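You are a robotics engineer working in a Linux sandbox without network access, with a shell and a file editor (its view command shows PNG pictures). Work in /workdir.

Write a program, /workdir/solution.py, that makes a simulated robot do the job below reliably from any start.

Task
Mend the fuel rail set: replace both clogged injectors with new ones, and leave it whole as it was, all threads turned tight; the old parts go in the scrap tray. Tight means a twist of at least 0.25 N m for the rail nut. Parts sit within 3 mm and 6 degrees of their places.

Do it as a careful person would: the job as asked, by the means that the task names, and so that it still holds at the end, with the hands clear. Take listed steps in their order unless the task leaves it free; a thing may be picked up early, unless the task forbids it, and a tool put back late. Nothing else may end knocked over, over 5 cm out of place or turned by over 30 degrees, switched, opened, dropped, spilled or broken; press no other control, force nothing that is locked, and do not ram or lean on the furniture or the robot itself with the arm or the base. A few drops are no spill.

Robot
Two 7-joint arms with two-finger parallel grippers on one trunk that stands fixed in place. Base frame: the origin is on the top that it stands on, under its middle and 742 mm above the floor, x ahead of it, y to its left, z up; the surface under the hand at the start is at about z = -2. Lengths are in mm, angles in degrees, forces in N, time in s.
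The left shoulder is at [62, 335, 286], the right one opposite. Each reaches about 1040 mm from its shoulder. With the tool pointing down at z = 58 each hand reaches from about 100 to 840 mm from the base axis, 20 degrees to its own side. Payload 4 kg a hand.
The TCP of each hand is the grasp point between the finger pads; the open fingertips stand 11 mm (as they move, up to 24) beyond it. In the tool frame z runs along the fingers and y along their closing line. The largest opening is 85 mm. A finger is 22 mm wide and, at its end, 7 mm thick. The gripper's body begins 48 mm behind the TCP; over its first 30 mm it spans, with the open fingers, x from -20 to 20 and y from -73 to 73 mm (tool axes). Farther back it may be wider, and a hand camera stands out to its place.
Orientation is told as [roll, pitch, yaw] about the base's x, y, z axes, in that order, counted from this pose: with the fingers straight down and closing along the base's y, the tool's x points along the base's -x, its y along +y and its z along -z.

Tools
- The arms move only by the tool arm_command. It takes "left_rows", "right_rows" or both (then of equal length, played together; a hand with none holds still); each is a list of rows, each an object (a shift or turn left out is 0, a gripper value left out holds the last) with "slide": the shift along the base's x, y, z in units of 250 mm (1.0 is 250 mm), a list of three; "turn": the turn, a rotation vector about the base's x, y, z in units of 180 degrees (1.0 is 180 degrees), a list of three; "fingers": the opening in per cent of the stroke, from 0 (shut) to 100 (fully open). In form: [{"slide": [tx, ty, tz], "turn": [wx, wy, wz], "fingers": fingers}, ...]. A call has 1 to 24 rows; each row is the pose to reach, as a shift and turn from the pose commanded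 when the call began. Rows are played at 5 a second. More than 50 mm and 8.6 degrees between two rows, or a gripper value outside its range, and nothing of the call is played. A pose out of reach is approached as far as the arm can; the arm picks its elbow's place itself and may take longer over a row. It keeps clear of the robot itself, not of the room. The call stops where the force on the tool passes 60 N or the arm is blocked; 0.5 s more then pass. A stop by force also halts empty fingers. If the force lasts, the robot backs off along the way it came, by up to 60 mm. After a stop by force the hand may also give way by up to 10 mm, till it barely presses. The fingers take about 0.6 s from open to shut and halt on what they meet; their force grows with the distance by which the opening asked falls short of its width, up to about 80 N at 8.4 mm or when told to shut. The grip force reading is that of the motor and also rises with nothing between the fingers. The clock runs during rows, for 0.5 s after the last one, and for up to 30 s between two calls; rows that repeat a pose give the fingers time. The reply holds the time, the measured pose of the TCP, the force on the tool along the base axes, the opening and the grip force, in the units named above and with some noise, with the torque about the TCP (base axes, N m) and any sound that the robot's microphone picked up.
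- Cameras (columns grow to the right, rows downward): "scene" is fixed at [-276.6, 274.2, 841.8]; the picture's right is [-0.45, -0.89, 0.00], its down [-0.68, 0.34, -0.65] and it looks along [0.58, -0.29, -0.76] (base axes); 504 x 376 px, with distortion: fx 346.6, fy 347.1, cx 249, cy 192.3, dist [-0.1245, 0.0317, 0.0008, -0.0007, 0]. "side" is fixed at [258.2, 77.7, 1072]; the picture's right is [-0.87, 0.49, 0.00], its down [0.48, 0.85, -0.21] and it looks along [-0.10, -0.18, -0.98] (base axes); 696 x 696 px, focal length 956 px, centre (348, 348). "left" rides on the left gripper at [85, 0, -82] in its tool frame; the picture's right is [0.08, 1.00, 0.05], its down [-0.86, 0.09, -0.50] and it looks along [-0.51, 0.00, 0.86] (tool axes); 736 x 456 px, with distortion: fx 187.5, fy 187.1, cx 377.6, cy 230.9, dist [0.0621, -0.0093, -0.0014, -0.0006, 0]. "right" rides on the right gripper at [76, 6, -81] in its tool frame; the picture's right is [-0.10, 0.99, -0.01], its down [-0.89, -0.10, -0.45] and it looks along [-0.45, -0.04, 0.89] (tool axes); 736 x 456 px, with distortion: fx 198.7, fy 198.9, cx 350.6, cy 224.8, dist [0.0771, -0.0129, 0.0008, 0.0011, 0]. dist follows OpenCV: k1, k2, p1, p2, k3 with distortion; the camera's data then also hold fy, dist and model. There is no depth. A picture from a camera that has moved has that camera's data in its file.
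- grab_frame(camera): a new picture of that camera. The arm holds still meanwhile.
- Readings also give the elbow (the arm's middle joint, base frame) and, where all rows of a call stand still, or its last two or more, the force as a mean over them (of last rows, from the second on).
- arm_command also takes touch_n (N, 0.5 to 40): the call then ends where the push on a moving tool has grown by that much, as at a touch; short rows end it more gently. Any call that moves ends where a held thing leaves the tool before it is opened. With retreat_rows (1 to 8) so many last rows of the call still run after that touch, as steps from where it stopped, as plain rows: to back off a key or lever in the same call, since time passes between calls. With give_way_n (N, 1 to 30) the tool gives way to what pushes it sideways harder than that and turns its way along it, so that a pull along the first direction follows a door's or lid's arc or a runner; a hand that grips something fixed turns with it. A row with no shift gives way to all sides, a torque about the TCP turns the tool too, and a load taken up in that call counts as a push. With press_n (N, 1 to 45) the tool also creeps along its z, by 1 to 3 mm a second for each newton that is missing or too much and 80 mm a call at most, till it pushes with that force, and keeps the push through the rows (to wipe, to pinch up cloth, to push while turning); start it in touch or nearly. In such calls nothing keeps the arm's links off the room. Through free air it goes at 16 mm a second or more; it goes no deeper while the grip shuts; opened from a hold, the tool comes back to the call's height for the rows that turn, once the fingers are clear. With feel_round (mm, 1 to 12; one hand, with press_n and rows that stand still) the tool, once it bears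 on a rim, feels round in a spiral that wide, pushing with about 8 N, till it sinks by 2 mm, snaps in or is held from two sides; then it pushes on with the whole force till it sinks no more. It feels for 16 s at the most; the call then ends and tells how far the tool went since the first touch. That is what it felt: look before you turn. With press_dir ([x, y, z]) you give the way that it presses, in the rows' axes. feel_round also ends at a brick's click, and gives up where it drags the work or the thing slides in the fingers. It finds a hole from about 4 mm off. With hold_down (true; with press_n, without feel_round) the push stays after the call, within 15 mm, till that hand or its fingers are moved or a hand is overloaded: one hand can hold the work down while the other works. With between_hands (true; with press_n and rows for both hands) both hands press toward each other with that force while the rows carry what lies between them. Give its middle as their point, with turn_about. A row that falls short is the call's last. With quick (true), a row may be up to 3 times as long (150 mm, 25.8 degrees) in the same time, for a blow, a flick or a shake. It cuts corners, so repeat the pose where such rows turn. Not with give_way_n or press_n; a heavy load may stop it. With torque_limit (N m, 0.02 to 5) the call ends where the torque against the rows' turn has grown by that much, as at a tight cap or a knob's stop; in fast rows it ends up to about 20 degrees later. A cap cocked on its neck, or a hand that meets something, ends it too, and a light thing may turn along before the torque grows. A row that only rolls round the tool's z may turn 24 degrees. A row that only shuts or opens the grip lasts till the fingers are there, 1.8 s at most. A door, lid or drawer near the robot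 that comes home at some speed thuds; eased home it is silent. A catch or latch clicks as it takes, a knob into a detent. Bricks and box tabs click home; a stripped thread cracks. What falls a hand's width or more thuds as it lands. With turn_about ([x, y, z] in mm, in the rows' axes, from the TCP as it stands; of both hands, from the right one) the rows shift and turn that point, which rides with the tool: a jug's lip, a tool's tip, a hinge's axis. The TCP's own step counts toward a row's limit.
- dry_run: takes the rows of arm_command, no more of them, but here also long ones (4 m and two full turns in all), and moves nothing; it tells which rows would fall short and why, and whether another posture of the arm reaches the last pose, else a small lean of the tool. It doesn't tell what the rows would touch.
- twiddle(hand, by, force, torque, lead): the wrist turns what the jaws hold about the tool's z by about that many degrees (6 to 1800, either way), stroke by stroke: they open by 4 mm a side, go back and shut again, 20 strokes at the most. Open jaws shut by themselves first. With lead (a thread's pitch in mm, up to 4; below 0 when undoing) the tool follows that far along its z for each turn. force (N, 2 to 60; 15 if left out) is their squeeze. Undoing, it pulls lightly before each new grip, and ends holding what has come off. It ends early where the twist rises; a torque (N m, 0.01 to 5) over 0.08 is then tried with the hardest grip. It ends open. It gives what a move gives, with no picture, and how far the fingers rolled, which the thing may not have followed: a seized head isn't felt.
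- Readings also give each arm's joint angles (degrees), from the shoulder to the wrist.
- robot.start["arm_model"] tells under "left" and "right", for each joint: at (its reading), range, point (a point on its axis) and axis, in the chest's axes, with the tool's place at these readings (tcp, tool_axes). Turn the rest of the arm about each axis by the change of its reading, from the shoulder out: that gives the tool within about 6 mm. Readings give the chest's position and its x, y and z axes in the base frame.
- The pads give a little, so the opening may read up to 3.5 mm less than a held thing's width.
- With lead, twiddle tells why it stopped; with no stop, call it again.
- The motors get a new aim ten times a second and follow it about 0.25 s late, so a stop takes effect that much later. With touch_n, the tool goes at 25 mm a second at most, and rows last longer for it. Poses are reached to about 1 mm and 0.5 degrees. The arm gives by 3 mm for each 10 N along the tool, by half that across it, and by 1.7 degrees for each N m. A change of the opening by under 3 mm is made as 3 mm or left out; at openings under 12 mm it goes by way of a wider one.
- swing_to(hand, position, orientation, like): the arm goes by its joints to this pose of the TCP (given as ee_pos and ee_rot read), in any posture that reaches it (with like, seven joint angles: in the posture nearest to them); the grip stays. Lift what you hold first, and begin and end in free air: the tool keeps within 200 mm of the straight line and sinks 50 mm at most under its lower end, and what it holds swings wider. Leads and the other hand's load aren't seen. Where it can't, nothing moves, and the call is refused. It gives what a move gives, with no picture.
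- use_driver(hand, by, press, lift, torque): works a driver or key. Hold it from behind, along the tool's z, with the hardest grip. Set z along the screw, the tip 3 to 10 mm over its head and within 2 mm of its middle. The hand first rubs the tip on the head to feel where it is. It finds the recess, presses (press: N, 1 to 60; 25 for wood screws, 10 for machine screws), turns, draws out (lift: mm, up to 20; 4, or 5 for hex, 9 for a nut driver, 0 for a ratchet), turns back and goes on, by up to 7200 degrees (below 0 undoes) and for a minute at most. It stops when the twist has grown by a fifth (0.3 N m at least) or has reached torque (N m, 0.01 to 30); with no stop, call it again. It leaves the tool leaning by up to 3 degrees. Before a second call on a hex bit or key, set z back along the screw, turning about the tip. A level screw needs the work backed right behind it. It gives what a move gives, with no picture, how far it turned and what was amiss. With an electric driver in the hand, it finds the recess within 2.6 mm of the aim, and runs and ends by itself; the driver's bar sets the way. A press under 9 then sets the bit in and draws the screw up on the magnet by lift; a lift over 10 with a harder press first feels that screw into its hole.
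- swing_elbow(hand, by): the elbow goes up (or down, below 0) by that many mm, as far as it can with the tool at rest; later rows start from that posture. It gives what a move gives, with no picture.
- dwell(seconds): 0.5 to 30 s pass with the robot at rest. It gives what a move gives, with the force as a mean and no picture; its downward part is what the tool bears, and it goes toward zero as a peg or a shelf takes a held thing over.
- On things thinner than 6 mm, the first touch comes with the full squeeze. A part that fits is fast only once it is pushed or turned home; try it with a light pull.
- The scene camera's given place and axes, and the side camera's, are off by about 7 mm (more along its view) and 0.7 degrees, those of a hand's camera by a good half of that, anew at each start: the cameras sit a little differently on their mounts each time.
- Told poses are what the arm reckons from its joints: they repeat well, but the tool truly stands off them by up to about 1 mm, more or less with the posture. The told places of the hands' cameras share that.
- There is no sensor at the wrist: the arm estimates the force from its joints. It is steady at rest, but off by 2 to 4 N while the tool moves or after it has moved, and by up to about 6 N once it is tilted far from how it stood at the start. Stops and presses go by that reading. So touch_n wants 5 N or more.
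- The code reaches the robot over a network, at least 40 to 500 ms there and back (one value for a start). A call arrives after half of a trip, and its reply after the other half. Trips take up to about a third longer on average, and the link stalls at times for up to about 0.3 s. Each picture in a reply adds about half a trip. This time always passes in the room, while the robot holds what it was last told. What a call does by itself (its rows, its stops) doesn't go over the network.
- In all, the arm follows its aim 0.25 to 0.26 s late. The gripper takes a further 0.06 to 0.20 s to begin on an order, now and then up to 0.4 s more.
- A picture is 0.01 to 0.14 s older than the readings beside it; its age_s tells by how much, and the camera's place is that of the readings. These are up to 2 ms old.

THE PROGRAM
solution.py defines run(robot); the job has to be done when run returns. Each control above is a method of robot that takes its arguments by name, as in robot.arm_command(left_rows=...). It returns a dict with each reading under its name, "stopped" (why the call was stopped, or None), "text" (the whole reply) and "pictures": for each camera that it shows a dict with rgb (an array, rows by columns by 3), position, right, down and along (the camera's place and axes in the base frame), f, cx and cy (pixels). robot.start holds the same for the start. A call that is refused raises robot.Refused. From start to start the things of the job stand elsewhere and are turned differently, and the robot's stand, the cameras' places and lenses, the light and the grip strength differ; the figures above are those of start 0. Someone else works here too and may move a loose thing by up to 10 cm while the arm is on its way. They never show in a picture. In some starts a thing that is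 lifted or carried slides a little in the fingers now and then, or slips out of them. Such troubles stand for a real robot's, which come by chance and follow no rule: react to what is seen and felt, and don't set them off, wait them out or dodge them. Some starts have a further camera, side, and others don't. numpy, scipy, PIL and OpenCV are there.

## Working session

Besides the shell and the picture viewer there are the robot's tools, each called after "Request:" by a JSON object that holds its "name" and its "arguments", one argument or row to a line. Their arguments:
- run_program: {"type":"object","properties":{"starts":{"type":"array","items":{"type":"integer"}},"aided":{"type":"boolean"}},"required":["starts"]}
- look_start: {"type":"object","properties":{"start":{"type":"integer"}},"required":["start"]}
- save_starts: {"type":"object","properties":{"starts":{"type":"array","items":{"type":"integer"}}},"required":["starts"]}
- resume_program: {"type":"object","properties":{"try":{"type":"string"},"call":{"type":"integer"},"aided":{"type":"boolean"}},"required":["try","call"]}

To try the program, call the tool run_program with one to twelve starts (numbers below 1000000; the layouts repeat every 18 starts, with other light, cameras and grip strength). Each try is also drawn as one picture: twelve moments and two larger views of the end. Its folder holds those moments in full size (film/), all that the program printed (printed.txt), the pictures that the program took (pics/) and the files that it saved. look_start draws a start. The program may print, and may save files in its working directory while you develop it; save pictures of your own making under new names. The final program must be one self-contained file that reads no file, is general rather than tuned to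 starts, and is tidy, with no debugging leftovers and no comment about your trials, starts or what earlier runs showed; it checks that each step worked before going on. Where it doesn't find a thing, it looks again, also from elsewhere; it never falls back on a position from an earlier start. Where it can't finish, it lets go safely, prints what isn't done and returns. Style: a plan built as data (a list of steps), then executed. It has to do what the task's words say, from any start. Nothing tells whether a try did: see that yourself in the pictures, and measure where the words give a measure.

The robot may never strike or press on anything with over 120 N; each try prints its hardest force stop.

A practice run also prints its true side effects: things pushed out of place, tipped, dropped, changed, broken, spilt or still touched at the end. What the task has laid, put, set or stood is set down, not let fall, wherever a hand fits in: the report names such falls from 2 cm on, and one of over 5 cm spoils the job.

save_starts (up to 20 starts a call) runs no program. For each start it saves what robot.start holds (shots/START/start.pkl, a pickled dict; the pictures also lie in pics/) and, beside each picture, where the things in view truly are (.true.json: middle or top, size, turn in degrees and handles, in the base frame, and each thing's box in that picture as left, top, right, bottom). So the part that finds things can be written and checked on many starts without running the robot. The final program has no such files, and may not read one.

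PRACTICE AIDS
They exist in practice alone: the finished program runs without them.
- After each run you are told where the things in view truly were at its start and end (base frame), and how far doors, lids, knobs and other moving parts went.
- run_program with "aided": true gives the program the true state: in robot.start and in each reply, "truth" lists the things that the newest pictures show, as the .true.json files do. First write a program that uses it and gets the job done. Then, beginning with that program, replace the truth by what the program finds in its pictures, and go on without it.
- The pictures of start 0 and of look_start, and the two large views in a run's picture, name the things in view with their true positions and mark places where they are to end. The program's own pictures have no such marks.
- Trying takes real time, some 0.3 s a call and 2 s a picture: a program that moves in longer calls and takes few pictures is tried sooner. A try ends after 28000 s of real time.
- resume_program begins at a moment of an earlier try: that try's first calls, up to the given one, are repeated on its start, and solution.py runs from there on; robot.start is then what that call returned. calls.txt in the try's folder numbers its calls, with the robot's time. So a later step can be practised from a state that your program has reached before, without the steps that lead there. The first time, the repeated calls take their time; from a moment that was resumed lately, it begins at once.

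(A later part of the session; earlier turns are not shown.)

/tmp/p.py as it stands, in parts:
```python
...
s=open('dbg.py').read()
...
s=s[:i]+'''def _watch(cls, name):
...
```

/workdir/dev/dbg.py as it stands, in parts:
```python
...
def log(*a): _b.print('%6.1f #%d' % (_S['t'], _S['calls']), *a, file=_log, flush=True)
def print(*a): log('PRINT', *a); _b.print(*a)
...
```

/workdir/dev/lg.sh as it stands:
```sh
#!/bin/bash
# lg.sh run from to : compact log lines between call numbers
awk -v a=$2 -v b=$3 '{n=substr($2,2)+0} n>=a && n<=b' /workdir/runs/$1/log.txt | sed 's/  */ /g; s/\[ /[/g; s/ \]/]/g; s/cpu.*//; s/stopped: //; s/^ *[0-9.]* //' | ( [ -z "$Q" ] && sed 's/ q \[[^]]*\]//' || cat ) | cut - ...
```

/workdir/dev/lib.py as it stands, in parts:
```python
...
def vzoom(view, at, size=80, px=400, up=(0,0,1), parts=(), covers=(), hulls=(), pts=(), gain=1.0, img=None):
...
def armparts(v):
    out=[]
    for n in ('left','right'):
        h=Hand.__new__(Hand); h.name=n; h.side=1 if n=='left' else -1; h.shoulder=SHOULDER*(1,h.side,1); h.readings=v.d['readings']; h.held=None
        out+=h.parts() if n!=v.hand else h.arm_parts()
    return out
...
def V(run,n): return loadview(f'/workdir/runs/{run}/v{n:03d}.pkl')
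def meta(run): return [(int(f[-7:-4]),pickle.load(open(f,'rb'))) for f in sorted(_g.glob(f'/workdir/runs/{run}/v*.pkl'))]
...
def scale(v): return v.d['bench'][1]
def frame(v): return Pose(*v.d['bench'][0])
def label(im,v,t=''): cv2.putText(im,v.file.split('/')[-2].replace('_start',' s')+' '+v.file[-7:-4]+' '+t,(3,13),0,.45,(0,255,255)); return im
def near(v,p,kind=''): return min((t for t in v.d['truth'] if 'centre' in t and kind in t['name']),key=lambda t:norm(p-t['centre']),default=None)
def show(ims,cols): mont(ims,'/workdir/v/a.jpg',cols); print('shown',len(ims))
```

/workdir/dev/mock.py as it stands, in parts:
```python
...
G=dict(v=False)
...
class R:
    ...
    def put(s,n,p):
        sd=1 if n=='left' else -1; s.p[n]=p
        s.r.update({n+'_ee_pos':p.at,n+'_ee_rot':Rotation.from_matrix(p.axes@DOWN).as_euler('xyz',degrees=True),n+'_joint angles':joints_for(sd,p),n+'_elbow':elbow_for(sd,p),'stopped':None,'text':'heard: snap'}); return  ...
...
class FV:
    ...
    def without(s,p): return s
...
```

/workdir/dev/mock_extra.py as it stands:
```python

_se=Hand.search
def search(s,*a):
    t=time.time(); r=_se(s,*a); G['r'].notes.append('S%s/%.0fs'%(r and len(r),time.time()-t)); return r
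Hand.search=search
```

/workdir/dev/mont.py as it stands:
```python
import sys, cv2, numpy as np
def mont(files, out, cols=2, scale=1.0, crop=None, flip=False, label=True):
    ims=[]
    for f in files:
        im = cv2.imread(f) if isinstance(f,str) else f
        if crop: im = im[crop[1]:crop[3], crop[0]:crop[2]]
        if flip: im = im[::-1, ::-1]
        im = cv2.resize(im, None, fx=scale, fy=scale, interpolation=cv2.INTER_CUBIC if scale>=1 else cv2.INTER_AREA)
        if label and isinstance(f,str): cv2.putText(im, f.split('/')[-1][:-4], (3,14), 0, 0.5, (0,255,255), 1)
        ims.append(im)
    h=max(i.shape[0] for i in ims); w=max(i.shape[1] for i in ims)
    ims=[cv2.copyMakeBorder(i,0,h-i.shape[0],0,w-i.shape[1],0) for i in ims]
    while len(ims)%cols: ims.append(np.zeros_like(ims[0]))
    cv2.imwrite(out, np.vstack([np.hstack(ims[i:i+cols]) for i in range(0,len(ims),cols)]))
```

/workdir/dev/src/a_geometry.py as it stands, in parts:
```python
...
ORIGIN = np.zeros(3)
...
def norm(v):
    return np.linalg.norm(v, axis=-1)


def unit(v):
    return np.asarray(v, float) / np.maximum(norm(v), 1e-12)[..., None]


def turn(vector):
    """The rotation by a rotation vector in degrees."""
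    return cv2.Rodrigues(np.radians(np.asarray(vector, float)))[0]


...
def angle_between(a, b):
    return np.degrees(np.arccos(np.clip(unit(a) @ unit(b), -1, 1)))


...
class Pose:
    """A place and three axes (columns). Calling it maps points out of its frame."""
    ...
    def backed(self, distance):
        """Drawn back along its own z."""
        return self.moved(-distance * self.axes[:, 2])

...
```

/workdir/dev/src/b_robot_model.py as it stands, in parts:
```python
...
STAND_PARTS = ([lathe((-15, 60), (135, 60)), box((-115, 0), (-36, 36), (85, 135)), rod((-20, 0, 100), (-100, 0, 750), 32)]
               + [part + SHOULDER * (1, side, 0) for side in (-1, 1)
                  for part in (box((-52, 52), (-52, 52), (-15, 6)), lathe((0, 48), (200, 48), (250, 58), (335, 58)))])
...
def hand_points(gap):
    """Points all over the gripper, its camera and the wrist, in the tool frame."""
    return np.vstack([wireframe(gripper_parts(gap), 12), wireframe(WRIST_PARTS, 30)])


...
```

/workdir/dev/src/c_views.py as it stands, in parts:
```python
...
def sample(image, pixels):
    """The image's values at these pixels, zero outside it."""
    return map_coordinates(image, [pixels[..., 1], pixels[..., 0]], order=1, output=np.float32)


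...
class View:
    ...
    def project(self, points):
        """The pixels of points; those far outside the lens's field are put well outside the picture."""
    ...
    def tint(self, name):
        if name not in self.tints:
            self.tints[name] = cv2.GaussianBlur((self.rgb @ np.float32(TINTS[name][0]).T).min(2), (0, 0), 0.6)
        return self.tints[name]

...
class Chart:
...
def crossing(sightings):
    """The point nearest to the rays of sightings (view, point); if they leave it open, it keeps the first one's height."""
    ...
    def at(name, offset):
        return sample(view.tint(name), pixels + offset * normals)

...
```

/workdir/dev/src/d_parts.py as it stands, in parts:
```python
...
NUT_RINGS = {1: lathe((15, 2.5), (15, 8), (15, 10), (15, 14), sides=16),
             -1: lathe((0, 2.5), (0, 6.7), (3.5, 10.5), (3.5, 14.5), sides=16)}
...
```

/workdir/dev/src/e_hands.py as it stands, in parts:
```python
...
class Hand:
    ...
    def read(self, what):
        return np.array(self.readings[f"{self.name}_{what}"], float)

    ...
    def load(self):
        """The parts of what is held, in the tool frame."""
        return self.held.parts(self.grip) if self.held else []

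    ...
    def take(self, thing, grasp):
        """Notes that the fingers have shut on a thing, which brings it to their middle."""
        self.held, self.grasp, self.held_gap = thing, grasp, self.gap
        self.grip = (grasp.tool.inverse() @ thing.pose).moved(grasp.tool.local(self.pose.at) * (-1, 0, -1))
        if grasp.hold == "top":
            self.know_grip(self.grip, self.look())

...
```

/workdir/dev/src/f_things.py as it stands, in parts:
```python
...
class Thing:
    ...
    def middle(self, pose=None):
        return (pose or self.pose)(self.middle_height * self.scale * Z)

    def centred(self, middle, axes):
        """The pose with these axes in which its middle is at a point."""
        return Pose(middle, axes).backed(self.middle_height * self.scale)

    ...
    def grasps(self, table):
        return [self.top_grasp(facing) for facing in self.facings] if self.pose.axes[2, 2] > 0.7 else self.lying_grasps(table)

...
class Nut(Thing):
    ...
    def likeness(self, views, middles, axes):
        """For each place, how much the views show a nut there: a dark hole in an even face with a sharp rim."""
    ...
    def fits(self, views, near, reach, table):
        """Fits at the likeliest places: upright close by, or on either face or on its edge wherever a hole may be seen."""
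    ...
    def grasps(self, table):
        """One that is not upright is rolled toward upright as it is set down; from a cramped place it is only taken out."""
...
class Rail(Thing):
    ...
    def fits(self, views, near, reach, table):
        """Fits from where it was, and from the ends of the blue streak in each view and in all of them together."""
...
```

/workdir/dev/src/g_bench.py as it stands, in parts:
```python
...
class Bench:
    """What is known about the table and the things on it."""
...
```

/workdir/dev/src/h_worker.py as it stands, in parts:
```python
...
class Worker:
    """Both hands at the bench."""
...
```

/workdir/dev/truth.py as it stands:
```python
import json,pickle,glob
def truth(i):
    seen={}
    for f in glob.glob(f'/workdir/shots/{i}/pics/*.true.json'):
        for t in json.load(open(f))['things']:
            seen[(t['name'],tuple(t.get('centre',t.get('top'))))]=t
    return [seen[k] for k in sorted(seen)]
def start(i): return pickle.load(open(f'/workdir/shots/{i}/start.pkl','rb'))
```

```bash
cd /workdir/dev && cat mock.py mall.sh | cut -c1-220; sed -n 1,168p src/a_geometry.py
```

```text
"""kinematic dry run of the plan: planner + python errors only"""
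import glob,sys,time,pickle
for _f in sorted(glob.glob('/workdir/dev/src/[a-y]*.py')): exec(compile(open(_f).read(),_f,'exec'))
from truth import truth,start
np.set_printoptions(precision=1,suppress=True,linewidth=200)
G=dict(v=False)
def caller(n=2): return sys._getframe(n)
def local(name):
    f=sys._getframe(1)
    while f and name not in f.f_locals: f=f.f_back
    return f and f.f_locals[name]
class R:
    class Refused(Exception): pass
    def __init__(s,i):
        s.start=start(i%18); s.r={k:v for k,v in s.start.items() if k!='pictures'}; s.t=0; s.notes=[]
        s.p={n:Pose(np.array(s.r[n+'_ee_pos']),Rotation.from_euler('xyz',s.r[n+'_ee_rot'],degrees=True).as_matrix()@DOWN) for n in ('left','right')}
    def put(s,n,p):
        sd=1 if n=='left' else -1; s.p[n]=p
        s.r.update({n+'_ee_pos':p.at,n+'_ee_rot':Rotation.from_matrix(p.axes@DOWN).as_euler('xyz',degrees=True),n+'_joint angles':joints_for(sd,p),n+'_elbow':elbow_for(sd,p),'stopped':None,'text':'heard: snap'}); return 
    def arm_command(s,**k):
        for n in ('left','right'):
            if n+'_rows' in k:
                rows=k[n+'_rows']; assert 1<=len(rows)<=24,len(rows); s.t+=len(rows)/5+.8; p0=last=s.p[n]
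                for r in rows:
                    p=p0.moved(np.multiply(r.get('slide',ORIGIN),250)).turned(np.multiply(r.get('turn',ORIGIN),180)); a,b=last.way_to(p); last=p
                    assert norm(a)<=50 and (norm(b)<=8.6 or norm(b)<=24 and norm(np.cross(b,p.axes[:,2]))<.5),(a,b)
                    if 'fingers' in r: s.r[n+'_finger_gap']=r['fingers']*.85 or local('width') or local('grasp').width; s.t+=.6
                return s.put(n,p)
    def dry_run(s,**k): return dict(text='every row is in reach')
    def swing_to(s,hand,position,orientation,like):
        s.t+=10; s.notes.append('SWING(%s)'%local('title')); return s.put(hand,Pose(np.array(position),Rotation.from_euler('xyz',orientation,degrees=True).as_matrix()@DOWN))
    def swing_elbow(s,**k): s.notes.append('ELBOW'); return dict(s.r)
    def twiddle(s,**k): s.t+=12; return dict(s.r,stopped='torque asked')
class FV:
    def __init__(s,h): s.camera=h.pose@h.mount
    def without(s,p): return s
    def seen_from(s,p): return s
Hand.view=lambda s,p:FV(s); Hand.look=lambda s:FV(s); true_camera_shift=lambda v:ORIGIN
def feel(s,v,*a,**k):
    c=caller().f_code.co_name; L=caller().f_locals
    d={'park':18,'lower_home':L.get('above'),'take_off_nut':0,'unscrew':0}.get(c)
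    s.shift(v if d is None else unit(v)*d,3); return d is not None
Hand.feel=feel; Hand.push=property(lambda s:G.get('push',0)); Hand.is_held_down=lambda s:caller().f_code.co_name not in('take_off_nut','unscrew')
_shift=Hand.shift
def shift(s,v,*a,**k):
    c=caller().f_code.co_name
    if c=='press': G['push']=30*(v[2]<0); s.snapped=True; return False
    return _shift(s,v,*a,**k)
Hand.shift=shift
_roll=Hand.roll
def roll(s,*a,**k): _roll(s,*a,**k); return 'torque_limit' in k and caller().f_code.co_name=='turn_down' and local('_')>1900
Hand.roll=roll
def find(s,*a):
    if isinstance(s,Nut) and s.mounted: return upright(s.pose.at),1.
    return s.pose,1.
for c in (Nut,Rail,Injector): c.find=find; c.fit=lambda s,v,p:(p,1.)
Thing.fit_in_hand=lambda s,v,g:g; align=lambda v,sh,sp,*a:(sh(np.zeros(len(sp))),(np.zeros(len(sp)),np.ones(3)))[1]; Injector.overlap=lambda *a:float(caller().f_code.co_name in('look_at_seat','<lambda>'))
find_tray=lambda v,t:(G['b'].tray,G['b'].tray_size)
def binit(s,views):
    G['b']=s; i=G['i']; rng=np.random.default_rng(i); T=truth(i%18); g=lambda n:[t for t in T if t['name']==n]
    r=g('fuel rail')[0]; s.scale=sc=r['size'][0]/339; s.frame=upright([*r['centre'][:2],r['centre'][2]-123*sc],r['yaw']); z=s.table
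    s.rail=Rail(s.spot(0,RAIL_HEIGHT),sc); s.nuts=[Nut(s.spot(x,NUT_HEIGHT),sc) for x in STUDS]; s.studs=[n.pose.at for n in s.nuts]; s.seated=[Injector(s.spot(x,SEAT_HEIGHT),sc) for x in SEATS]
    l=min(g('leaflet'),key=lambda t:t['centre'][0]); s.leaflet=(upright([*l['centre'][:2],z],l['yaw'])@upright(-l['size'][1]/2*Y))(LEAFLET*(l['size'][0]/2+35,1,1))
    s.clogged_seats=sorted(int(np.argmin([norm(x.middle()-t['centre']) for x in s.seated])) for t in g('clogged injector'))
    if len(s.clogged_seats)<2 or i>=18: s.clogged_seats=sorted(rng.choice(4,2,False))
    t=g('scrap tray')[0]; s.tray=upright([*t['centre'][:2],z],t['yaw']); s.tray_size=np.array(t['size'])/(2,2,1); s.holder=s.spot(-rng.uniform(250,290),0).place(HOLDER,sc)
    def lying(c):
        A=turn(Z*rng.uniform(0,360))@turn(Y*90)@turn(Z*rng.choice((10,170))); return Pose(np.array([*c[:2],z+9.9*sc])-A[:,2]*32*sc,A)
    s.spares=[]; s.things=[s.rail,*s.nuts,*s.seated]
    for t in [t for t in g('port injector') if t['centre'][2]<55]:
        S=Solid(s.parts([])+STAND_PARTS)
        while True:
            c=t['centre'] if i<18 else s.frame((rng.uniform(-375,86),rng.uniform(-176,164),0))
            P=max([lying(c) for _ in range(12 if i<18 else 1)],key=lambda P:min(3,S.clearance(np.vstack(P.place(INJECTOR,sc)))))
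            if i<18 or S.clearance(np.vstack(P.place(INJECTOR,sc)))>2: break
        if i<18 and t['tilt']<20: P=upright([*t['centre'][:2],z],t['yaw'])
        s.spares.append(Injector(P,sc,False)); s.things.append(s.spares[-1])
    s.chart=Chart((60,700),(-620,620),z,5); s.bare=(abs(s.frame.local(s.chart.points)[...,:2])<(550,380)).all(2)
    if glob.glob('/tmp/bare_%d.pkl'%(i%18)): s.bare=pickle.load(open('/tmp/bare_%d.pkl'%(i%18),'rb'))
Bench.__init__=binit
_ch=cheapest
def cheapest(options,room_of,*a):
    b=_ch(options,room_of,*a); c=[o[0] for o in options if o[1] is b][0]; f=caller(); f=f.f_back if f.f_code.co_name=='choose' else f
    G['log'].append('%s %s c%.1f r%.0f %s'%(f.f_code.co_name,b[0].name[0] if isinstance(b[0],Hand) else '',c,room_of(b),b[-1].hold if isinstance(b[-1],Grasp) else ''))
    if G['v']: print('     ',G['log'][-1],(b[1][0] if isinstance(b[0],Hand) else b[0]).at,round(angle_between((b[1][0] if isinstance(b[0],Hand) else b[0]).axes[:,2],-Z)))
    if isinstance(b[-1],Grasp) and b[-1].hold!='top' and f.f_locals.get('keep'): G['r'].notes.append('%s:%s r%.0f'%(b[0].name[0],b[-1].hold,room_of(b)))
    return b
exec(open('/workdir/dev/mock_extra.py').read())
if __name__=='__main__':
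    G['v']=len(sys.argv)==2
    for i in map(int,sys.argv[1:]):
        r=R(i); G.update(i=i,log=[],r=r); t=time.time(); print(i,end=' ',flush=True); run(r); print('      sim %.0f cpu %.0f'%(r.t,time.time()-t),*r.notes,flush=True)
a=${1:-0}; n=${2:-18}; export OMP_NUM_THREADS=1 OPENBLAS_NUM_THREADS=1
(python3 mock.py $(seq $a $((a+n/2-1))) > /tmp/m1 2>&1 &  python3 mock.py $(seq $((a+n/2)) $((a+n-1))) > /tmp/m2 2>&1; wait); cat /tmp/m1 /tmp/m2 | grep -v "^Trouble\|^Not done" | sed -z 's/The fuel rail set is mended.\n
"""Mends the fuel rail set: nuts and rail off, clogged injectors out, new ones in, rail and nuts back on.

Lengths are in mm and angles in degrees. Part sizes are nominal; the set's own scale is measured.
"""
import contextlib
import copy
import functools
import itertools
from dataclasses import dataclass

import cv2
import numpy as np
from scipy.ndimage import map_coordinates
from scipy.optimize import least_squares
from scipy.spatial import ConvexHull
from scipy.spatial.transform import Rotation

# ---------------------------------------------------------------- geometry

X, Y, Z = np.eye(3)
ORIGIN = np.zeros(3)
DOWN = np.diag([-1.0, 1.0, -1.0])


class Trouble(Exception):
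    """A step has not worked."""


class NoRoom(Trouble):
    """No arm can get to a place; nothing has been touched."""


def norm(v):
    return np.linalg.norm(v, axis=-1)


def unit(v):
    return np.asarray(v, float) / np.maximum(norm(v), 1e-12)[..., None]


def turn(vector):
    """The rotation by a rotation vector in degrees."""
    return cv2.Rodrigues(np.radians(np.asarray(vector, float)))[0]


def turn_vector(axes):
    return Rotation.from_matrix(axes).as_rotvec(degrees=True)


def heading(v):
    return np.degrees(np.arctan2(v[1], v[0]))


def angle_between(a, b):
    return np.degrees(np.arccos(np.clip(unit(a) @ unit(b), -1, 1)))


def wrap(angle):
    return (angle + 180) % 360 - 180


def axes_from(z, x):
    """Axes with this z, and with x as near to the given one as can be."""
    z = unit(z)
    x = unit(x - z * (x @ z))
    return np.column_stack([x, np.cross(z, x), z])


def tilted(axes, tilt):
    """The axes turned the shortest way until their z is at this angle to the vertical."""
    return turn(unit(np.cross(axes[:, 2], Z)) * (angle_between(axes[:, 2], Z) - tilt)) @ axes


@dataclass(frozen=True, eq=False)
class Pose:
    """A place and three axes (columns). Calling it maps points out of its frame."""
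    at: np.ndarray
    axes: np.ndarray

    def __call__(self, points):
        return np.asarray(points, float) @ self.axes.T + self.at

    def __matmul__(self, other):
        return Pose(self(other.at), self.axes @ other.axes)

    def place(self, parts, scale=1.0):
        return [self(part * scale) for part in parts]

    def local(self, points):
        return (np.asarray(points, float) - self.at) @ self.axes

    def inverse(self):
        return Pose(self.local(ORIGIN), self.axes.T)

    def moved(self, shift):
        return Pose(self.at + shift, self.axes)

    def turned(self, vector):
        return Pose(self.at, turn(vector) @ self.axes)

    def backed(self, distance):
        """Drawn back along its own z."""
        return self.moved(-distance * self.axes[:, 2])

    def way_to(self, other):
        """The shift and the rotation vector that lead to another pose."""
        return other.at - self.at, turn_vector(other.axes @ self.axes.T)

    def nudged(self, change):
        """Shifted by change[:3] and turned by change[3:6], both in its own axes."""
        return Pose(self(change[:3]), self.axes @ turn(change[3:6]))


def upright(at, yaw=0.0):
    return Pose(np.asarray(at, float), turn(Z * yaw))


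def from_above(at, facing):
    """The pose of a tool that points down, with its camera toward this heading."""
    return Pose(np.asarray(at, float), axes_from(-Z, turn(Z * facing) @ X))


def box(xs, ys, zs):
    return np.array(list(itertools.product(xs, ys, zs)), float)


def lathe(*rings, sides=24):
    """The vertices of rings (z, radius) round the z axis."""
    a = np.arange(sides) * 2 * np.pi / sides
    return np.vstack([np.column_stack([r * np.cos(a), r * np.sin(a), np.full(sides, z)]) for z, r in rings])


def rod(start, end, radius):
    along = np.subtract(end, start, dtype=float)
    pose = Pose(np.asarray(start, float), axes_from(along, np.eye(3)[abs(along).argmin()]))
    return pose(lathe((0, radius), (norm(along), radius), sides=12))


def wireframe(parts, spacing):
    """Points along the edges and face diagonals of convex parts."""
    points = []
    for part in parts:
        edges = {edge for face in ConvexHull(part).simplices for edge in itertools.combinations(sorted(face), 2)}
        points += [part] + [np.linspace(part[a], part[b], int(norm(part[a] - part[b]) / spacing) + 2)[1:-1]
                            for a, b in edges]
    return np.vstack(points)


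class Solid:
    """Convex parts, given by their vertices, to which distances can be measured."""

    def __init__(self, parts):
        self.parts = list(parts)
        self.faces = [np.unique(ConvexHull(part).equations.round(5), axis=0) for part in self.parts]
        self.lows, self.highs = (np.array([bound(part, axis=0) for part in self.parts]) for bound in (np.min, np.max))

    def clearance(self, points, enough=60.0):
        """The least distance of the points, negative inside; off edges and corners it errs on the short side."""
        points = np.ascontiguousarray(points.T)
        apart = np.maximum(self.lows - points.max(1), points.min(1) - self.highs).max(1)
        for k in np.argsort(apart):
            if apart[k] >= enough:
                break
            outside = np.maximum(self.lows[k, :, None] - points, points - self.highs[k, :, None]).max(0)
            near = outside < enough
            beyond = (self.faces[k][:, :3] @ points[:, near] + self.faces[k][:, 3:]).max(0)
            enough = np.maximum(beyond, outside[near]).min(initial=enough)
        return float(enough)
```

```bash
cd /workdir/dev && cat > t20.py <<'E'
import sys; sys.argv=['x']
src=open('mock.py').read().split("if __name__")[0]; exec(src)
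G.update(i=9,log=[],r=R(9),v=False); w=Worker(G['r']); w.bench=Bench([]); b=w.bench; nut=b.nuts[0]; nut.mounted=False; nut.scale=.93
nut.pose=P=nut.centred(np.array([495,-373,b.table+9.8]),turn(Z*-94)@turn(Y*90)); h=w.hands[1]
for g in nut.grasps(b.table):
    nut.pose=P; G['r'].put('right',g.tool); h.readings.update(G['r'].r); h.aim=g.tool; h.take(nut,g)
    tool=Pose(ORIGIN,g.laying); low=tool(np.vstack(h.load))[:,2].min(); pts=hand_points(34)
    z=tool(pts)[:,2]-low; k=(z+20*(pts[:,2]>-20)).argmin()
    print('%.1f'%g.cost,round(angle_between(g.tool.axes[:,2],-Z)),round(angle_between(g.laying[:,2],-Z)),z.min().round(1),z[k].round(1),pts[k])
E
python3 t20.py; Q=1 W=250 ./lg.sh 024_start63 229 231
```

```text
8.0 25 25 4.1 4.1 [-11.   17.   23.7]
1.7 0 52 -1.3 -1.3 [-11.   17.   23.7]
1.2 24 36 -2.5 -2.5 [-11.   17.   23.7]
0.9 32 28 -1.5 -1.5 [-11.   17.   23.7]
8.0 25 25 4.1 4.1 [11.  17.  23.7]
8.0 0 0 6.5 6.5 [-11.   17.   23.7]
0.9 24 28 -0.8 -0.8 [11.  17.  23.7]
0.9 32 28 -1.5 -1.5 [11.  17.  23.7]
#229 R shift<lift<pick_up [494.9 -372.6 46.9] [-0.2 0.1 -94.1] g 22.3 F [-1 0 0] T 0.02 q [-17 40 -16 107 17 36 76]
#229 PRINT Trouble in the step 'take off the first rail nut': there is no pose with room enough.
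#230 R shift<draw_back<carry_out [495. -372.5 77.2] [-0.2 0.1 -94.1] g 22.3 F [0 -1 -1] T 0.03 q [-18 36 -18 106 16 40 77]
#230 STEP take off the first rail nut
#230 PRINT Trouble in the step 'take off the first rail nut': there is no pose with room enough.
#231 R shift<draw_back<carry_out [494.9 -372.7 106.9] [-0.2 0.1 -94.2] g 22.3 F [0 0 0] T -0.11 q [-19 33 -19 104 14 45 78]
#231 STEP take off the first rail nut
#231 PRINT Trouble in the step 'take off the first rail nut': there is no pose with room enough.
```

```bash
cd /workdir/dev && cat > t17.py <<'E'
from lib import *
ims=[]
for n in (15,16,23,24): v=V('024_start58',n); ims.append(label(vzoom(v,(298,-60,6),260,330,gain=1.3),v))
M=meta('024_start54')
seen={}
for n,d in M:
    if 'screw' in (d['tag'] or ''):
        for t in d['truth'] or []:
            if t['name']=='rail nut': seen.setdefault((tuple(t['centre']),t['tilt']),[]).append(n)
print(seen)
for n,d in M[-3:-1]: v=V('024_start54',n); ims.append(label(vzoom(v,(188,240,10),120,330,gain=1.3),v))
k=[k for k in seen if k[0][0]==440][0]
for n in sorted(seen[k],key=lambda n:norm(V('024_start54',n).camera.at-k[0]))[:2]: v=V('024_start54',n); ims.append(label(vzoom(v,k[0],200,330,gain=1.3),v,'%d'%norm(v.camera.at-k[0])))
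show(ims,4)
E
python3 t17.py; W=150 ./lg.sh 024_start54 528 640 | grep -E "SEE|DROP|PRINT|left the"
```

```text
{((421.0, 475.0, 5.0), 0): [76, 77, 78], ((495.0, -274.0, 5.0), 0): [76, 77, 78, 79, 80, 81, 82, 83, 84, 85, 86, 87, 88, 89, 90, 91, 92, 93, 94, 95, 96, 97, 98, 99, 100, 101, 102, 103, 104, 105, 106, 107, 108, 109, 110, 111, 112, 113, 114, 115, 116, 117, 118, 119, 120, 121, 122, 123, 124, 125, 126, 127, 128, 129, 130, 131, 132, 133, 134, 135, 136, 137, 138, 139, 140, 141, 142, 143, 144, 145, 146, 147, 148, 149, 150, 151, 152, 153, 154, 155, 156, 157, 158, 159, 160, 161, 162, 163, 164, 165, 166, 167, 168, 169, 170, 171, 172, 173, 174, 175, 176, 177, 178, 179, 180, 181, 182, 183, 184, 185, 186, 187, 188, 189, 190, 191, 192, 193, 194, 195, 196, 197, 198, 199, 200, 201, 202], ((421.0, 474.0, 5.0), 0): [79], ((440.0, 488.0, 10.0), 90): [80, 81, 82, 83, 84, 85, 86, 87, 88, 89, 90, 91, 92, 93, 94, 95, 96, 97, 98, 99, 100, 101, 102, 103, 104, 105, 106, 107, 108, 109, 110, 111, 112, 113, 114, 115, 116, 117, 118, 119, 120, 121, 122, 123, 124, 125, 126, 127, 128, 129, 130, 131, 132, 133, 134, 135, 136, 137, 138, 139, 140, 141, 142, 143, 144, 145, 146, 147, 148, 149, 150, 151, 152, 153, 154, 155, 156, 157, 158, 159, 160, 161, 162, 163, 164, 165, 166, 167, 168, 169, 170, 171, 172, 173, 174, 175, 176, 177, 178, 179, 180, 181, 182, 183, 184, 185, 186, 187, 188, 189, 190, 191, 192, 193, 194, 195, 196, 197, 198, 199, 200, 201, 202]}
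shown 8
#528 SEE nut fit_in_hand [420.8 474.2 5.6] yaw 0.2 tilt 0.3 | err [-0.2 0.2 0.6] yaw 50.0 tilt 0 grip [-0.4 -0. 26.5] chg [-0. -0. -1.1] [0. 0. 0.] 
#530 DROP nut
#531 PRINT Trouble in the step 'screw the first rail nut on tight': the nut slipped out of the left hand.
#541 SEE nut find match 0.29 [349.9 269.6 156.6] yaw 180.0 tilt 180.0 | err [-90.1 -218.4 146.6] yaw -58.0 tilt 90 
#548 SEE nut find match 0.55 [322.1 253.4 138.7] yaw 0.0 tilt 0.0 | err [-117.9 -234.6 128.7] yaw -58.0 tilt 90 
#554 SEE nut find match 0.54 [402.7 236.5 12.6] yaw -171.8 tilt 90.0 | err [-37.3 -251.5 2.6] yaw -58.0 tilt 90 
#561 SEE nut find match 0.49 [468.4 230.6 7.8] yaw 41.2 tilt 90.0 | err [28.4 -257.4 -2.2] yaw -58.0 tilt 90 
#568 SEE nut find match 0.61 [189.3 649.9 157.4] yaw -0.0 tilt 0.0 | err [-250.7 161.9 147.4] yaw -58.0 tilt 90 
#574 SEE nut find match 0.56 [309.1 613.3 154.9] yaw -180.0 tilt 180.0 | err [-130.9 125.3 144.9] yaw -58.0 tilt 90 
#580 SEE nut find match 0.20 [377.1 579.8 135.9] yaw -180.0 tilt 180.0 | err [-62.9 91.8 125.9] yaw -58.0 tilt 90 
#586 SEE nut find match 0.37 [588. 337. 13.1] yaw -141.3 tilt 90.0 | err [148. -151. 3.1] yaw -58.0 tilt 90 
#593 SEE nut find match 0.35 [531.7 254.2 14.1] yaw -10.3 tilt 90.0 | err [91.7 -233.8 4.1] yaw -58.0 tilt 90 
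#601 SEE nut find match 0.52 [500.7 190.3 14.4] yaw 34.5 tilt 90.0 | err [60.7 -297.7 4.4] yaw -58.0 tilt 90 
#608 SEE nut find match 0.43 [225.1 132. 90.3] yaw 180.0 tilt 180.0 | err [-214.9 -356. 80.3] yaw -58.0 tilt 90 
#614 SEE nut find match 0.46 [192.8 187.9 10.8] yaw 105.6 tilt 90.0 | err [-247.2 -300.1 0.8] yaw -58.0 tilt 90 
#621 SEE nut find match 0.43 [191. 238.9 6.] yaw 68.0 tilt 90.0 | err [-249. -249.1 -4.] yaw -58.0 tilt 90 
#631 SEE nut find match 0.49 [244.8 -149.7 32.4] yaw 0.0 tilt 0.0 | err [-250.2 124.3 27.4] yaw 87.0 tilt 0 
#638 SEE nut find match 0.52 [243. -151. 32.1] yaw 0.0 tilt 0.0 | err [-252. 123. 27.1] yaw 87.0 tilt 0 
```

View /workdir/v/a.jpg

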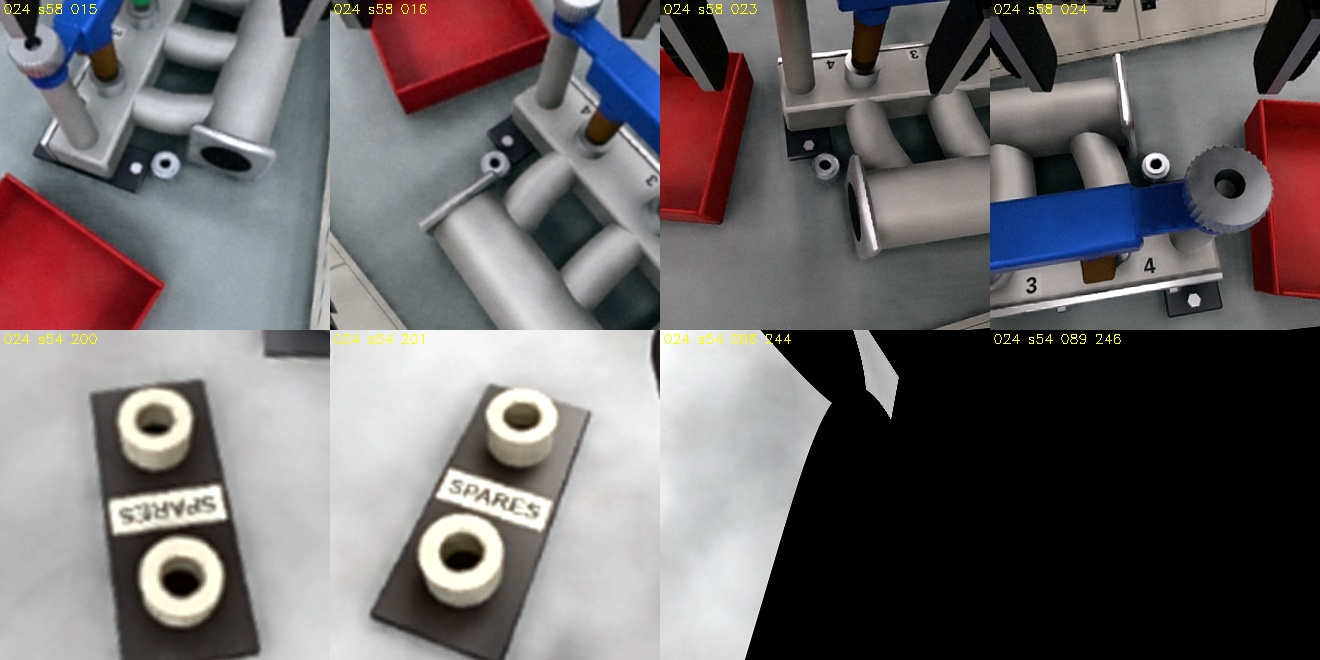

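```bash
cd /workdir/dev && cat > t17.py <<'E'
from lib import *
O=[o for o in pickle.load(open('nuts.pkl','rb')) if abs(o['tilt']-90)<30]
ims=[]
for o in O:
    for n in (o['n'],o['m']):
        v=V(o['r'],n); ims.append(label(vzoom(v,o['c'],90,170,gain=1.1),v,'%d'%norm(v.camera.at-o['c'])))
show(ims,8)
E
python3 t17.py
```

```text
shown 36
```

View /workdir/v/a.jpg

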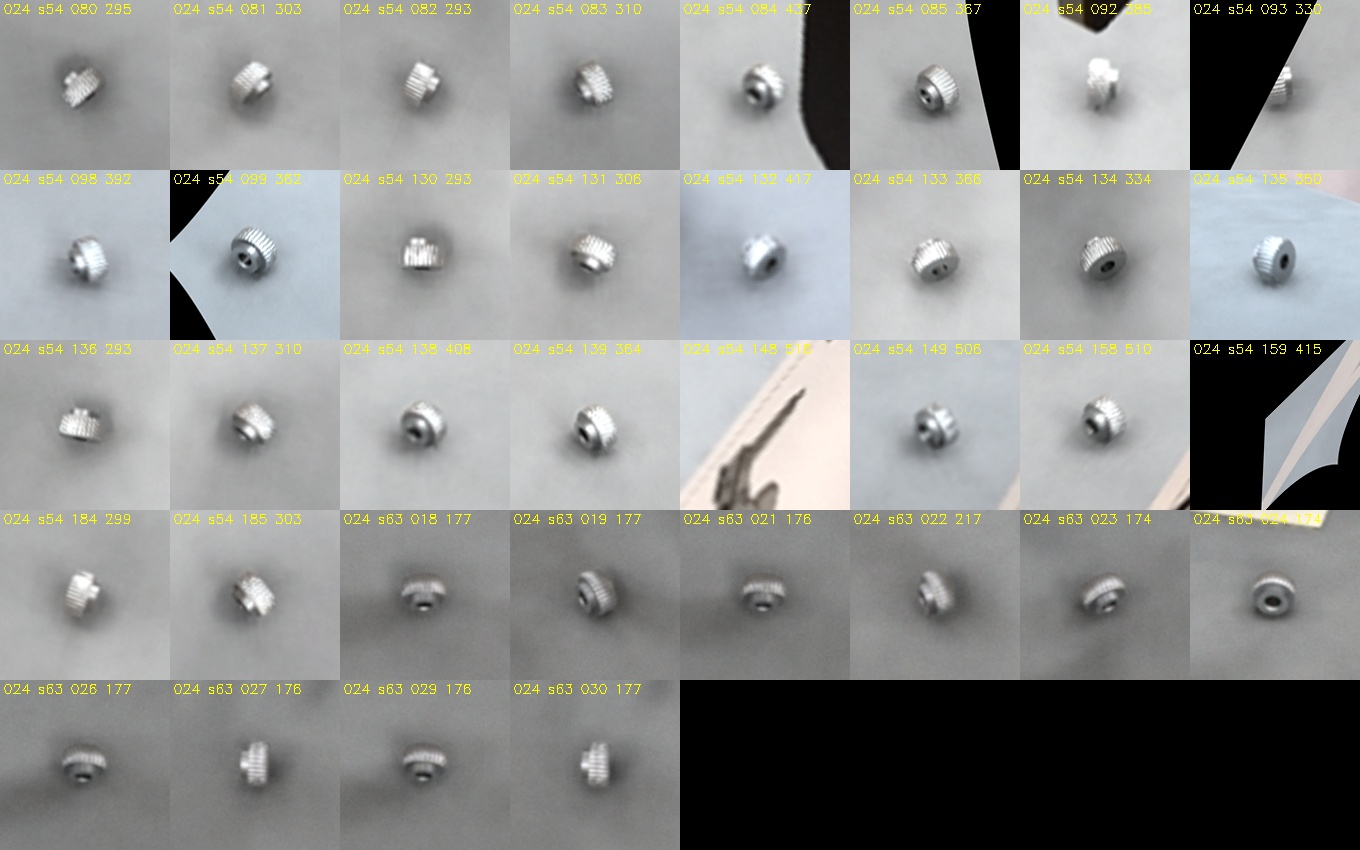

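```bash
cd /workdir/dev && cat par.sh; cat > t21.py <<'E'
from lib import *
import sys
def feats(nut,vs,P):
    o=[]
    for v in vs:
        for side,rings in NUT_RINGS.items():
            if unit(v.camera.at-P.at)@P.axes[:,2]*side>.25:
                px=v.project(P(rings*nut.scale))
                if (sample(v.clear,px)>.99).all():
                    hole,face,inner,outer=np.split(np.log(sample(v.tint('light'),px)+10),4)
                    rgb=np.array([sample(v.rgb[...,k],px[16:48]).mean() for k in range(3)])+10
                    o.append((np.median(face)-hole.mean(),face.std(),np.ptp(np.log(rgb))))
    return np.array(o).reshape(-1,3)
for r in sys.argv[1:]:
    M=meta(r); skip=False; out=[]
    for (n,d),(m,e) in zip(M,M[1:]):
        if skip: skip=False; continue
        if 'nut' in (d['tag'] or '') and d['who'].endswith('look_at') and e['who'].endswith('look_at') and e['truth']:
            skip=True; vs=[v.without(armparts(v)+STAND_PARTS) for v in (V(r,n),V(r,m))]; s=scale(vs[0]); table=frame(vs[0]).at[2]
            k=1+('second' in d['tag']); nut=Nut(Pose(*d['bench'][2][k][1]),s)
            class T: pass
            sg=[]
            for v in vs: t=T(); t.camera=v.tool; sg.append((t,v.tool.backed(-100).at))
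            place=crossing(sg); far=norm(place-vs[0].tool.at)>200
            if angle_between(vs[0].tool.axes[:,2],vs[1].tool.axes[:,2])<5:
                t=vs[0].tool; place=t.at+t.axes[:,2]*(table+10-t.at[2])/t.axes[2,2]; far=norm(place-t.at)>200
            for P,match in nut.fits(vs,place,260 if far else 125,table):
                c=nut.middle(P); t=near(vs[1],c,'nut'); err=norm(c-t['centre'])
                out.append(dict(r=r,n=n,far=far,c=c,h=c[2]-table,tilt=angle_between(P.axes[:,2],Z),ttilt=t['tilt'],err=err,match=match,like=nut.likeness(vs,c[None],P.axes)[0],f=feats(nut,vs,P),D=max(norm(v.camera.at-c) for v in vs)))
    pickle.dump(out,open('/tmp/nf_%s.pkl'%r,'wb'))
E
time ./par.sh t21.py 024_start54 024_start58 024_start59 024_start63 023_start44 024_start61 024_start62 024_start56 024_start57 024_start60 023_start46 021_start53 021_start39 021_start47
cat > t22.py <<'E'
from lib import *
import glob
O=[o for f in glob.glob('/tmp/nf_*.pkl') for o in pickle.load(open(f,'rb'))]
def pr(o): print(o['r'][-2:],o['n'],'far' if o['far'] else '   ','D%d'%o['D'],o['c'].round(),'h%d t%d/%d m%.2f l%.2f'%(o['h'],o['tilt'],o['ttilt'],o['match'],o['like']),*o['f'].round(2))
T={}
for o in O:
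    if o['err']<7 and (abs(o['tilt']-90)<30)==(abs(o['ttilt']-90)<30):
        k=(o['r'],o['n'],tuple((o['c']/40).round()))
        if k not in T or T[k]['match']<o['match']: T[k]=o
print(len(T))
for o in sorted(T.values(),key=lambda o:o['match'])[:22]: pr(o)
print('low like')
for o in sorted(T.values(),key=lambda o:o['like'])[:8]: pr(o)
print('false')
for o in sorted([o for o in O if o['err']>25],key=lambda o:-o['match'])[:32]: pr(o)
E
python3 t22.py
```

```text
#!/bin/bash
# par.sh script args... : splits args over two processes
export OMP_NUM_THREADS=1 OPENBLAS_NUM_THREADS=1; s=$1; shift; R=("$@"); n=$(( (${#R[@]}+1)/2 ))
python3 $s ${R[@]:0:$n} > /tmp/o1 2>&1 & python3 $s ${R[@]:$n} > /tmp/o2 2>&1; wait; cat /tmp/o1 /tmp/o2
87
63 21     D212 [ 502. -328.    6.] h15 t90/90 m0.33 l0.18 [0.36 0.17 0.  ]
39 54     D188 [367. 520.  -1.] h4 t0/0 m0.40 l0.86 [-0.01  0.04  0.01] [1.64 0.05 0.03]
56 80     D169 [496. 500.   5.] h9 t180/0 m0.48 l1.66 [1.4  0.07 0.01] [1.35 0.07 0.02]
63 21     D218 [ 499. -325.    2.] h11 t90/90 m0.49 l0.24 [0.34 0.16 0.  ]
62 78 far D375 [415. 324.   3.] h9 t180/180 m0.50 l1.21 [0.79 0.07 0.02] [0.65 0.08 0.02]
54 132 far D422 [439. 487.   5.] h6 t90/90 m0.57 l0.63 [0.48 0.13 0.1 ] [0.26 0.15 0.02]
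46 68     D177 [ 420. -501.    9.] h8 t180/0 m0.58 l1.37 [1.11 0.02 0.03] [1.07 0.06 0.01]
63 18     D177 [ 522. -328.    4.] h14 t90/90 m0.59 l0.50 [0.45 0.1  0.01] [0.29 0.21 0.01]
58 27     D184 [242. -81. 132.] h141 t180/0 m0.59 l0.93 [0.94 0.09 0.05]
59 26     D268 [113. 251.   1.] h6 t180/180 m0.61 l0.83 [1.22 0.05 0.02]
59 32     D226 [114. 252.  -1.] h5 t180/180 m0.62 l0.85 [1.7  0.05 0.01]
56 84 far D376 [147. 152.   2.] h6 t0/0 m0.66 l1.56 [0.55 0.09 0.03] [1.38 0.01 0.04]
59 29     D269 [114. 250.   2.] h7 t0/180 m0.68 l0.61 [1.1  0.13 0.01]
63 15     D267 [200. 189.  -4.] h6 t180/180 m0.70 l1.42 [0.86 0.15 0.02] [1.25 0.04 0.03]
63 23     D175 [ 495. -325.    3.] h12 t90/90 m0.70 l0.90 [0.2  0.15 0.  ] [0.73 0.03 0.03]
56 84 far D306 [362. 278.   2.] h6 t0/0 m0.71 l2.03 [1.2  0.02 0.01] [1.52 0.04 0.01]
54 84 far D440 [441. 489.   6.] h7 t90/90 m0.72 l0.76 [0.35 0.2  0.02] [0.52 0.17 0.01]
56 13 far D312 [412. 269.   2.] h8 t0/0 m0.72 l1.82 [1.02 0.05 0.03] [1.46 0.09 0.01]
58 23     D218 [298. -60.   0.] h10 t180/180 m0.72 l1.74 [2.15 0.14 0.05] [2.68 0.05 0.04]
62 18 far D193 [ 306. -243.  131.] h141 t0/0 m0.72 l1.79 [1.8  0.03 0.01] [1.7  0.04 0.01]
59 44     D242 [114. 252.  -4.] h2 t0/180 m0.72 l0.58 [1.51 0.16 0.01]
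61 13 far D316 [289. 223.  -4.] h-4 t0/180 m0.73 l1.78 [1.37 0.06 0.08] [1.92 0.05 0.11]
low like
63 21     D212 [ 502. -328.    6.] h15 t90/90 m0.33 l0.18 [0.36 0.17 0.  ]
63 21     D218 [ 499. -325.    2.] h11 t90/90 m0.49 l0.24 [0.34 0.16 0.  ]
63 29     D183 [ 495. -372.   -2.] h7 t90/90 m0.74 l0.45 [0.45 0.13 0.01]
63 26     D177 [ 495. -350.    4.] h13 t90/90 m0.82 l0.46 [0.44 0.11 0.02]
63 18     D177 [ 522. -328.    4.] h14 t90/90 m0.59 l0.50 [0.45 0.1  0.01] [0.29 0.21 0.01]
59 35     D276 [115. 250.   2.] h7 t0/180 m0.75 l0.53 [1.1  0.17 0.01]
59 44     D242 [114. 252.  -4.] h2 t0/180 m0.72 l0.58 [1.51 0.16 0.01]
59 29     D269 [114. 250.   2.] h7 t0/180 m0.68 l0.61 [1.1  0.13 0.01]
false
54 82 far D279 [256. 350. 123.] h124 t180/90 m1.02 l0.84 [1.31 0.01 0.11]
54 184 far D283 [249. 360. 123.] h124 t180/90 m0.99 l0.83 [1.36 0.01 0.11]
54 197     D153 [215. 270.  69.] h71 t180/90 m0.97 l0.88 [1.62 0.01 0.13]
59 44     D207 [160. 288.  96.] h101 t180/180 m0.96 l0.85 [1.05 0.03 0.05]
54 184 far D272 [281. 361. 118.] h119 t180/90 m0.90 l0.83 [1.45 0.02 0.12]
54 136 far D300 [292. 355. 127.] h129 t180/90 m0.85 l0.71 [1.01 0.05 0.1 ]
44 104     D166 [285. 112.  58.] h63 t180/180 m0.85 l0.88 [1.03 0.   0.09]
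61 15     D171 [229. 261.  75.] h74 t180/180 m0.83 l0.92 [1.5  0.02 0.04]
54 136 far D286 [322. 356. 122.] h124 t180/90 m0.82 l0.76 [1.11 0.02 0.1 ]
54 130 far D284 [328. 356. 124.] h126 t180/90 m0.82 l0.73 [1.04 0.03 0.11]
54 130 far D312 [290. 348. 122.] h124 t180/90 m0.81 l0.74 [0.96 0.03 0.1 ]
54 112 far D288 [197.  41. 137.] h139 t180/0 m0.80 l0.83 [0.75 0.05 0.11]
54 191     D189 [189. 230.   7.] h8 t90/90 m0.77 l0.46 [0.35 0.09 0.09]
54 130 far D376 [250. 312.  87.] h89 t0/90 m0.73 l0.79 [1.04 0.03 0.09]
54 146     D217 [233. 218. 102.] h103 t180/90 m0.73 l0.84 [1.4  0.   0.12]
54 148 far D356 [291. 212.  95.] h96 t0/90 m0.73 l0.87 [0.85 0.04 0.07]
54 104     D175 [173. 187. 105.] h106 t180/90 m0.73 l0.90 [1.53 0.01 0.13]
58 21     D309 [194. -57.   6.] h16 t90/180 m0.73 l0.35 [0.42 0.1  0.03]
62 74     D208 [339. 154.  62.] h68 t180/0 m0.72 l0.96 [1.22 0.01 0.09]
54 138     D227 [253. 230. 111.] h112 t180/90 m0.71 l0.80 [1.33 0.01 0.12]
54 136 far D368 [251. 317.  90.] h91 t0/90 m0.70 l0.76 [1.07 0.04 0.09]
63 13 far D440 [226. 387.   3.] h12 t180/180 m0.70 l0.67 [0.61 0.27 0.09] [0.37 0.15 0.08]
54 200     D171 [177. 226.  66.] h67 t180/90 m0.70 l0.85 [0.01 0.01 0.02] [1.24 0.02 0.14]
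54 88 far D387 [218. 232.  11.] h12 t90/90 m0.68 l0.00 [0.43 0.45 0.19] [0.5  0.56 0.16]
59 15     D197 [351. 394.  66.] h72 t180/0 m0.67 l0.91 [1.56 0.03 0.09]
54 142 far D410 [158. 236.  10.] h12 t180/90 m0.67 l0.00 [1.05 0.52 0.14] [0.73 0.51 0.15]
54 90 far D395 [210. 394. 100.] h102 t0/90 m0.66 l0.72 [1.14 0.06 0.08]
54 112 far D366 [186. 106.  95.] h96 t0/90 m0.66 l0.76 [0.81 0.04 0.1 ]
63 13 far D446 [230. 395.   7.] h16 t90/180 m0.66 l0.48 [0.68 0.48 0.1 ] [0.44 0.11 0.07]
44 79 far D371 [307. 186.   1.] h7 t90/0 m0.65 l0.26 [0.23 0.13 0.01] [0.16 0.19 0.06]
59 35     D191 [222. 273.  74.] h79 t180/180 m0.64 l0.88 [0.9  0.01 0.06] [-0.01  0.02  0.01]
63 13 far D445 [231. 395.   7.] h16 t90/180 m0.64 l0.47 [0.67 0.48 0.09] [0.43 0.11 0.07]
real	1m16.281s
user	1m31.939s
sys	0m4.683s
```

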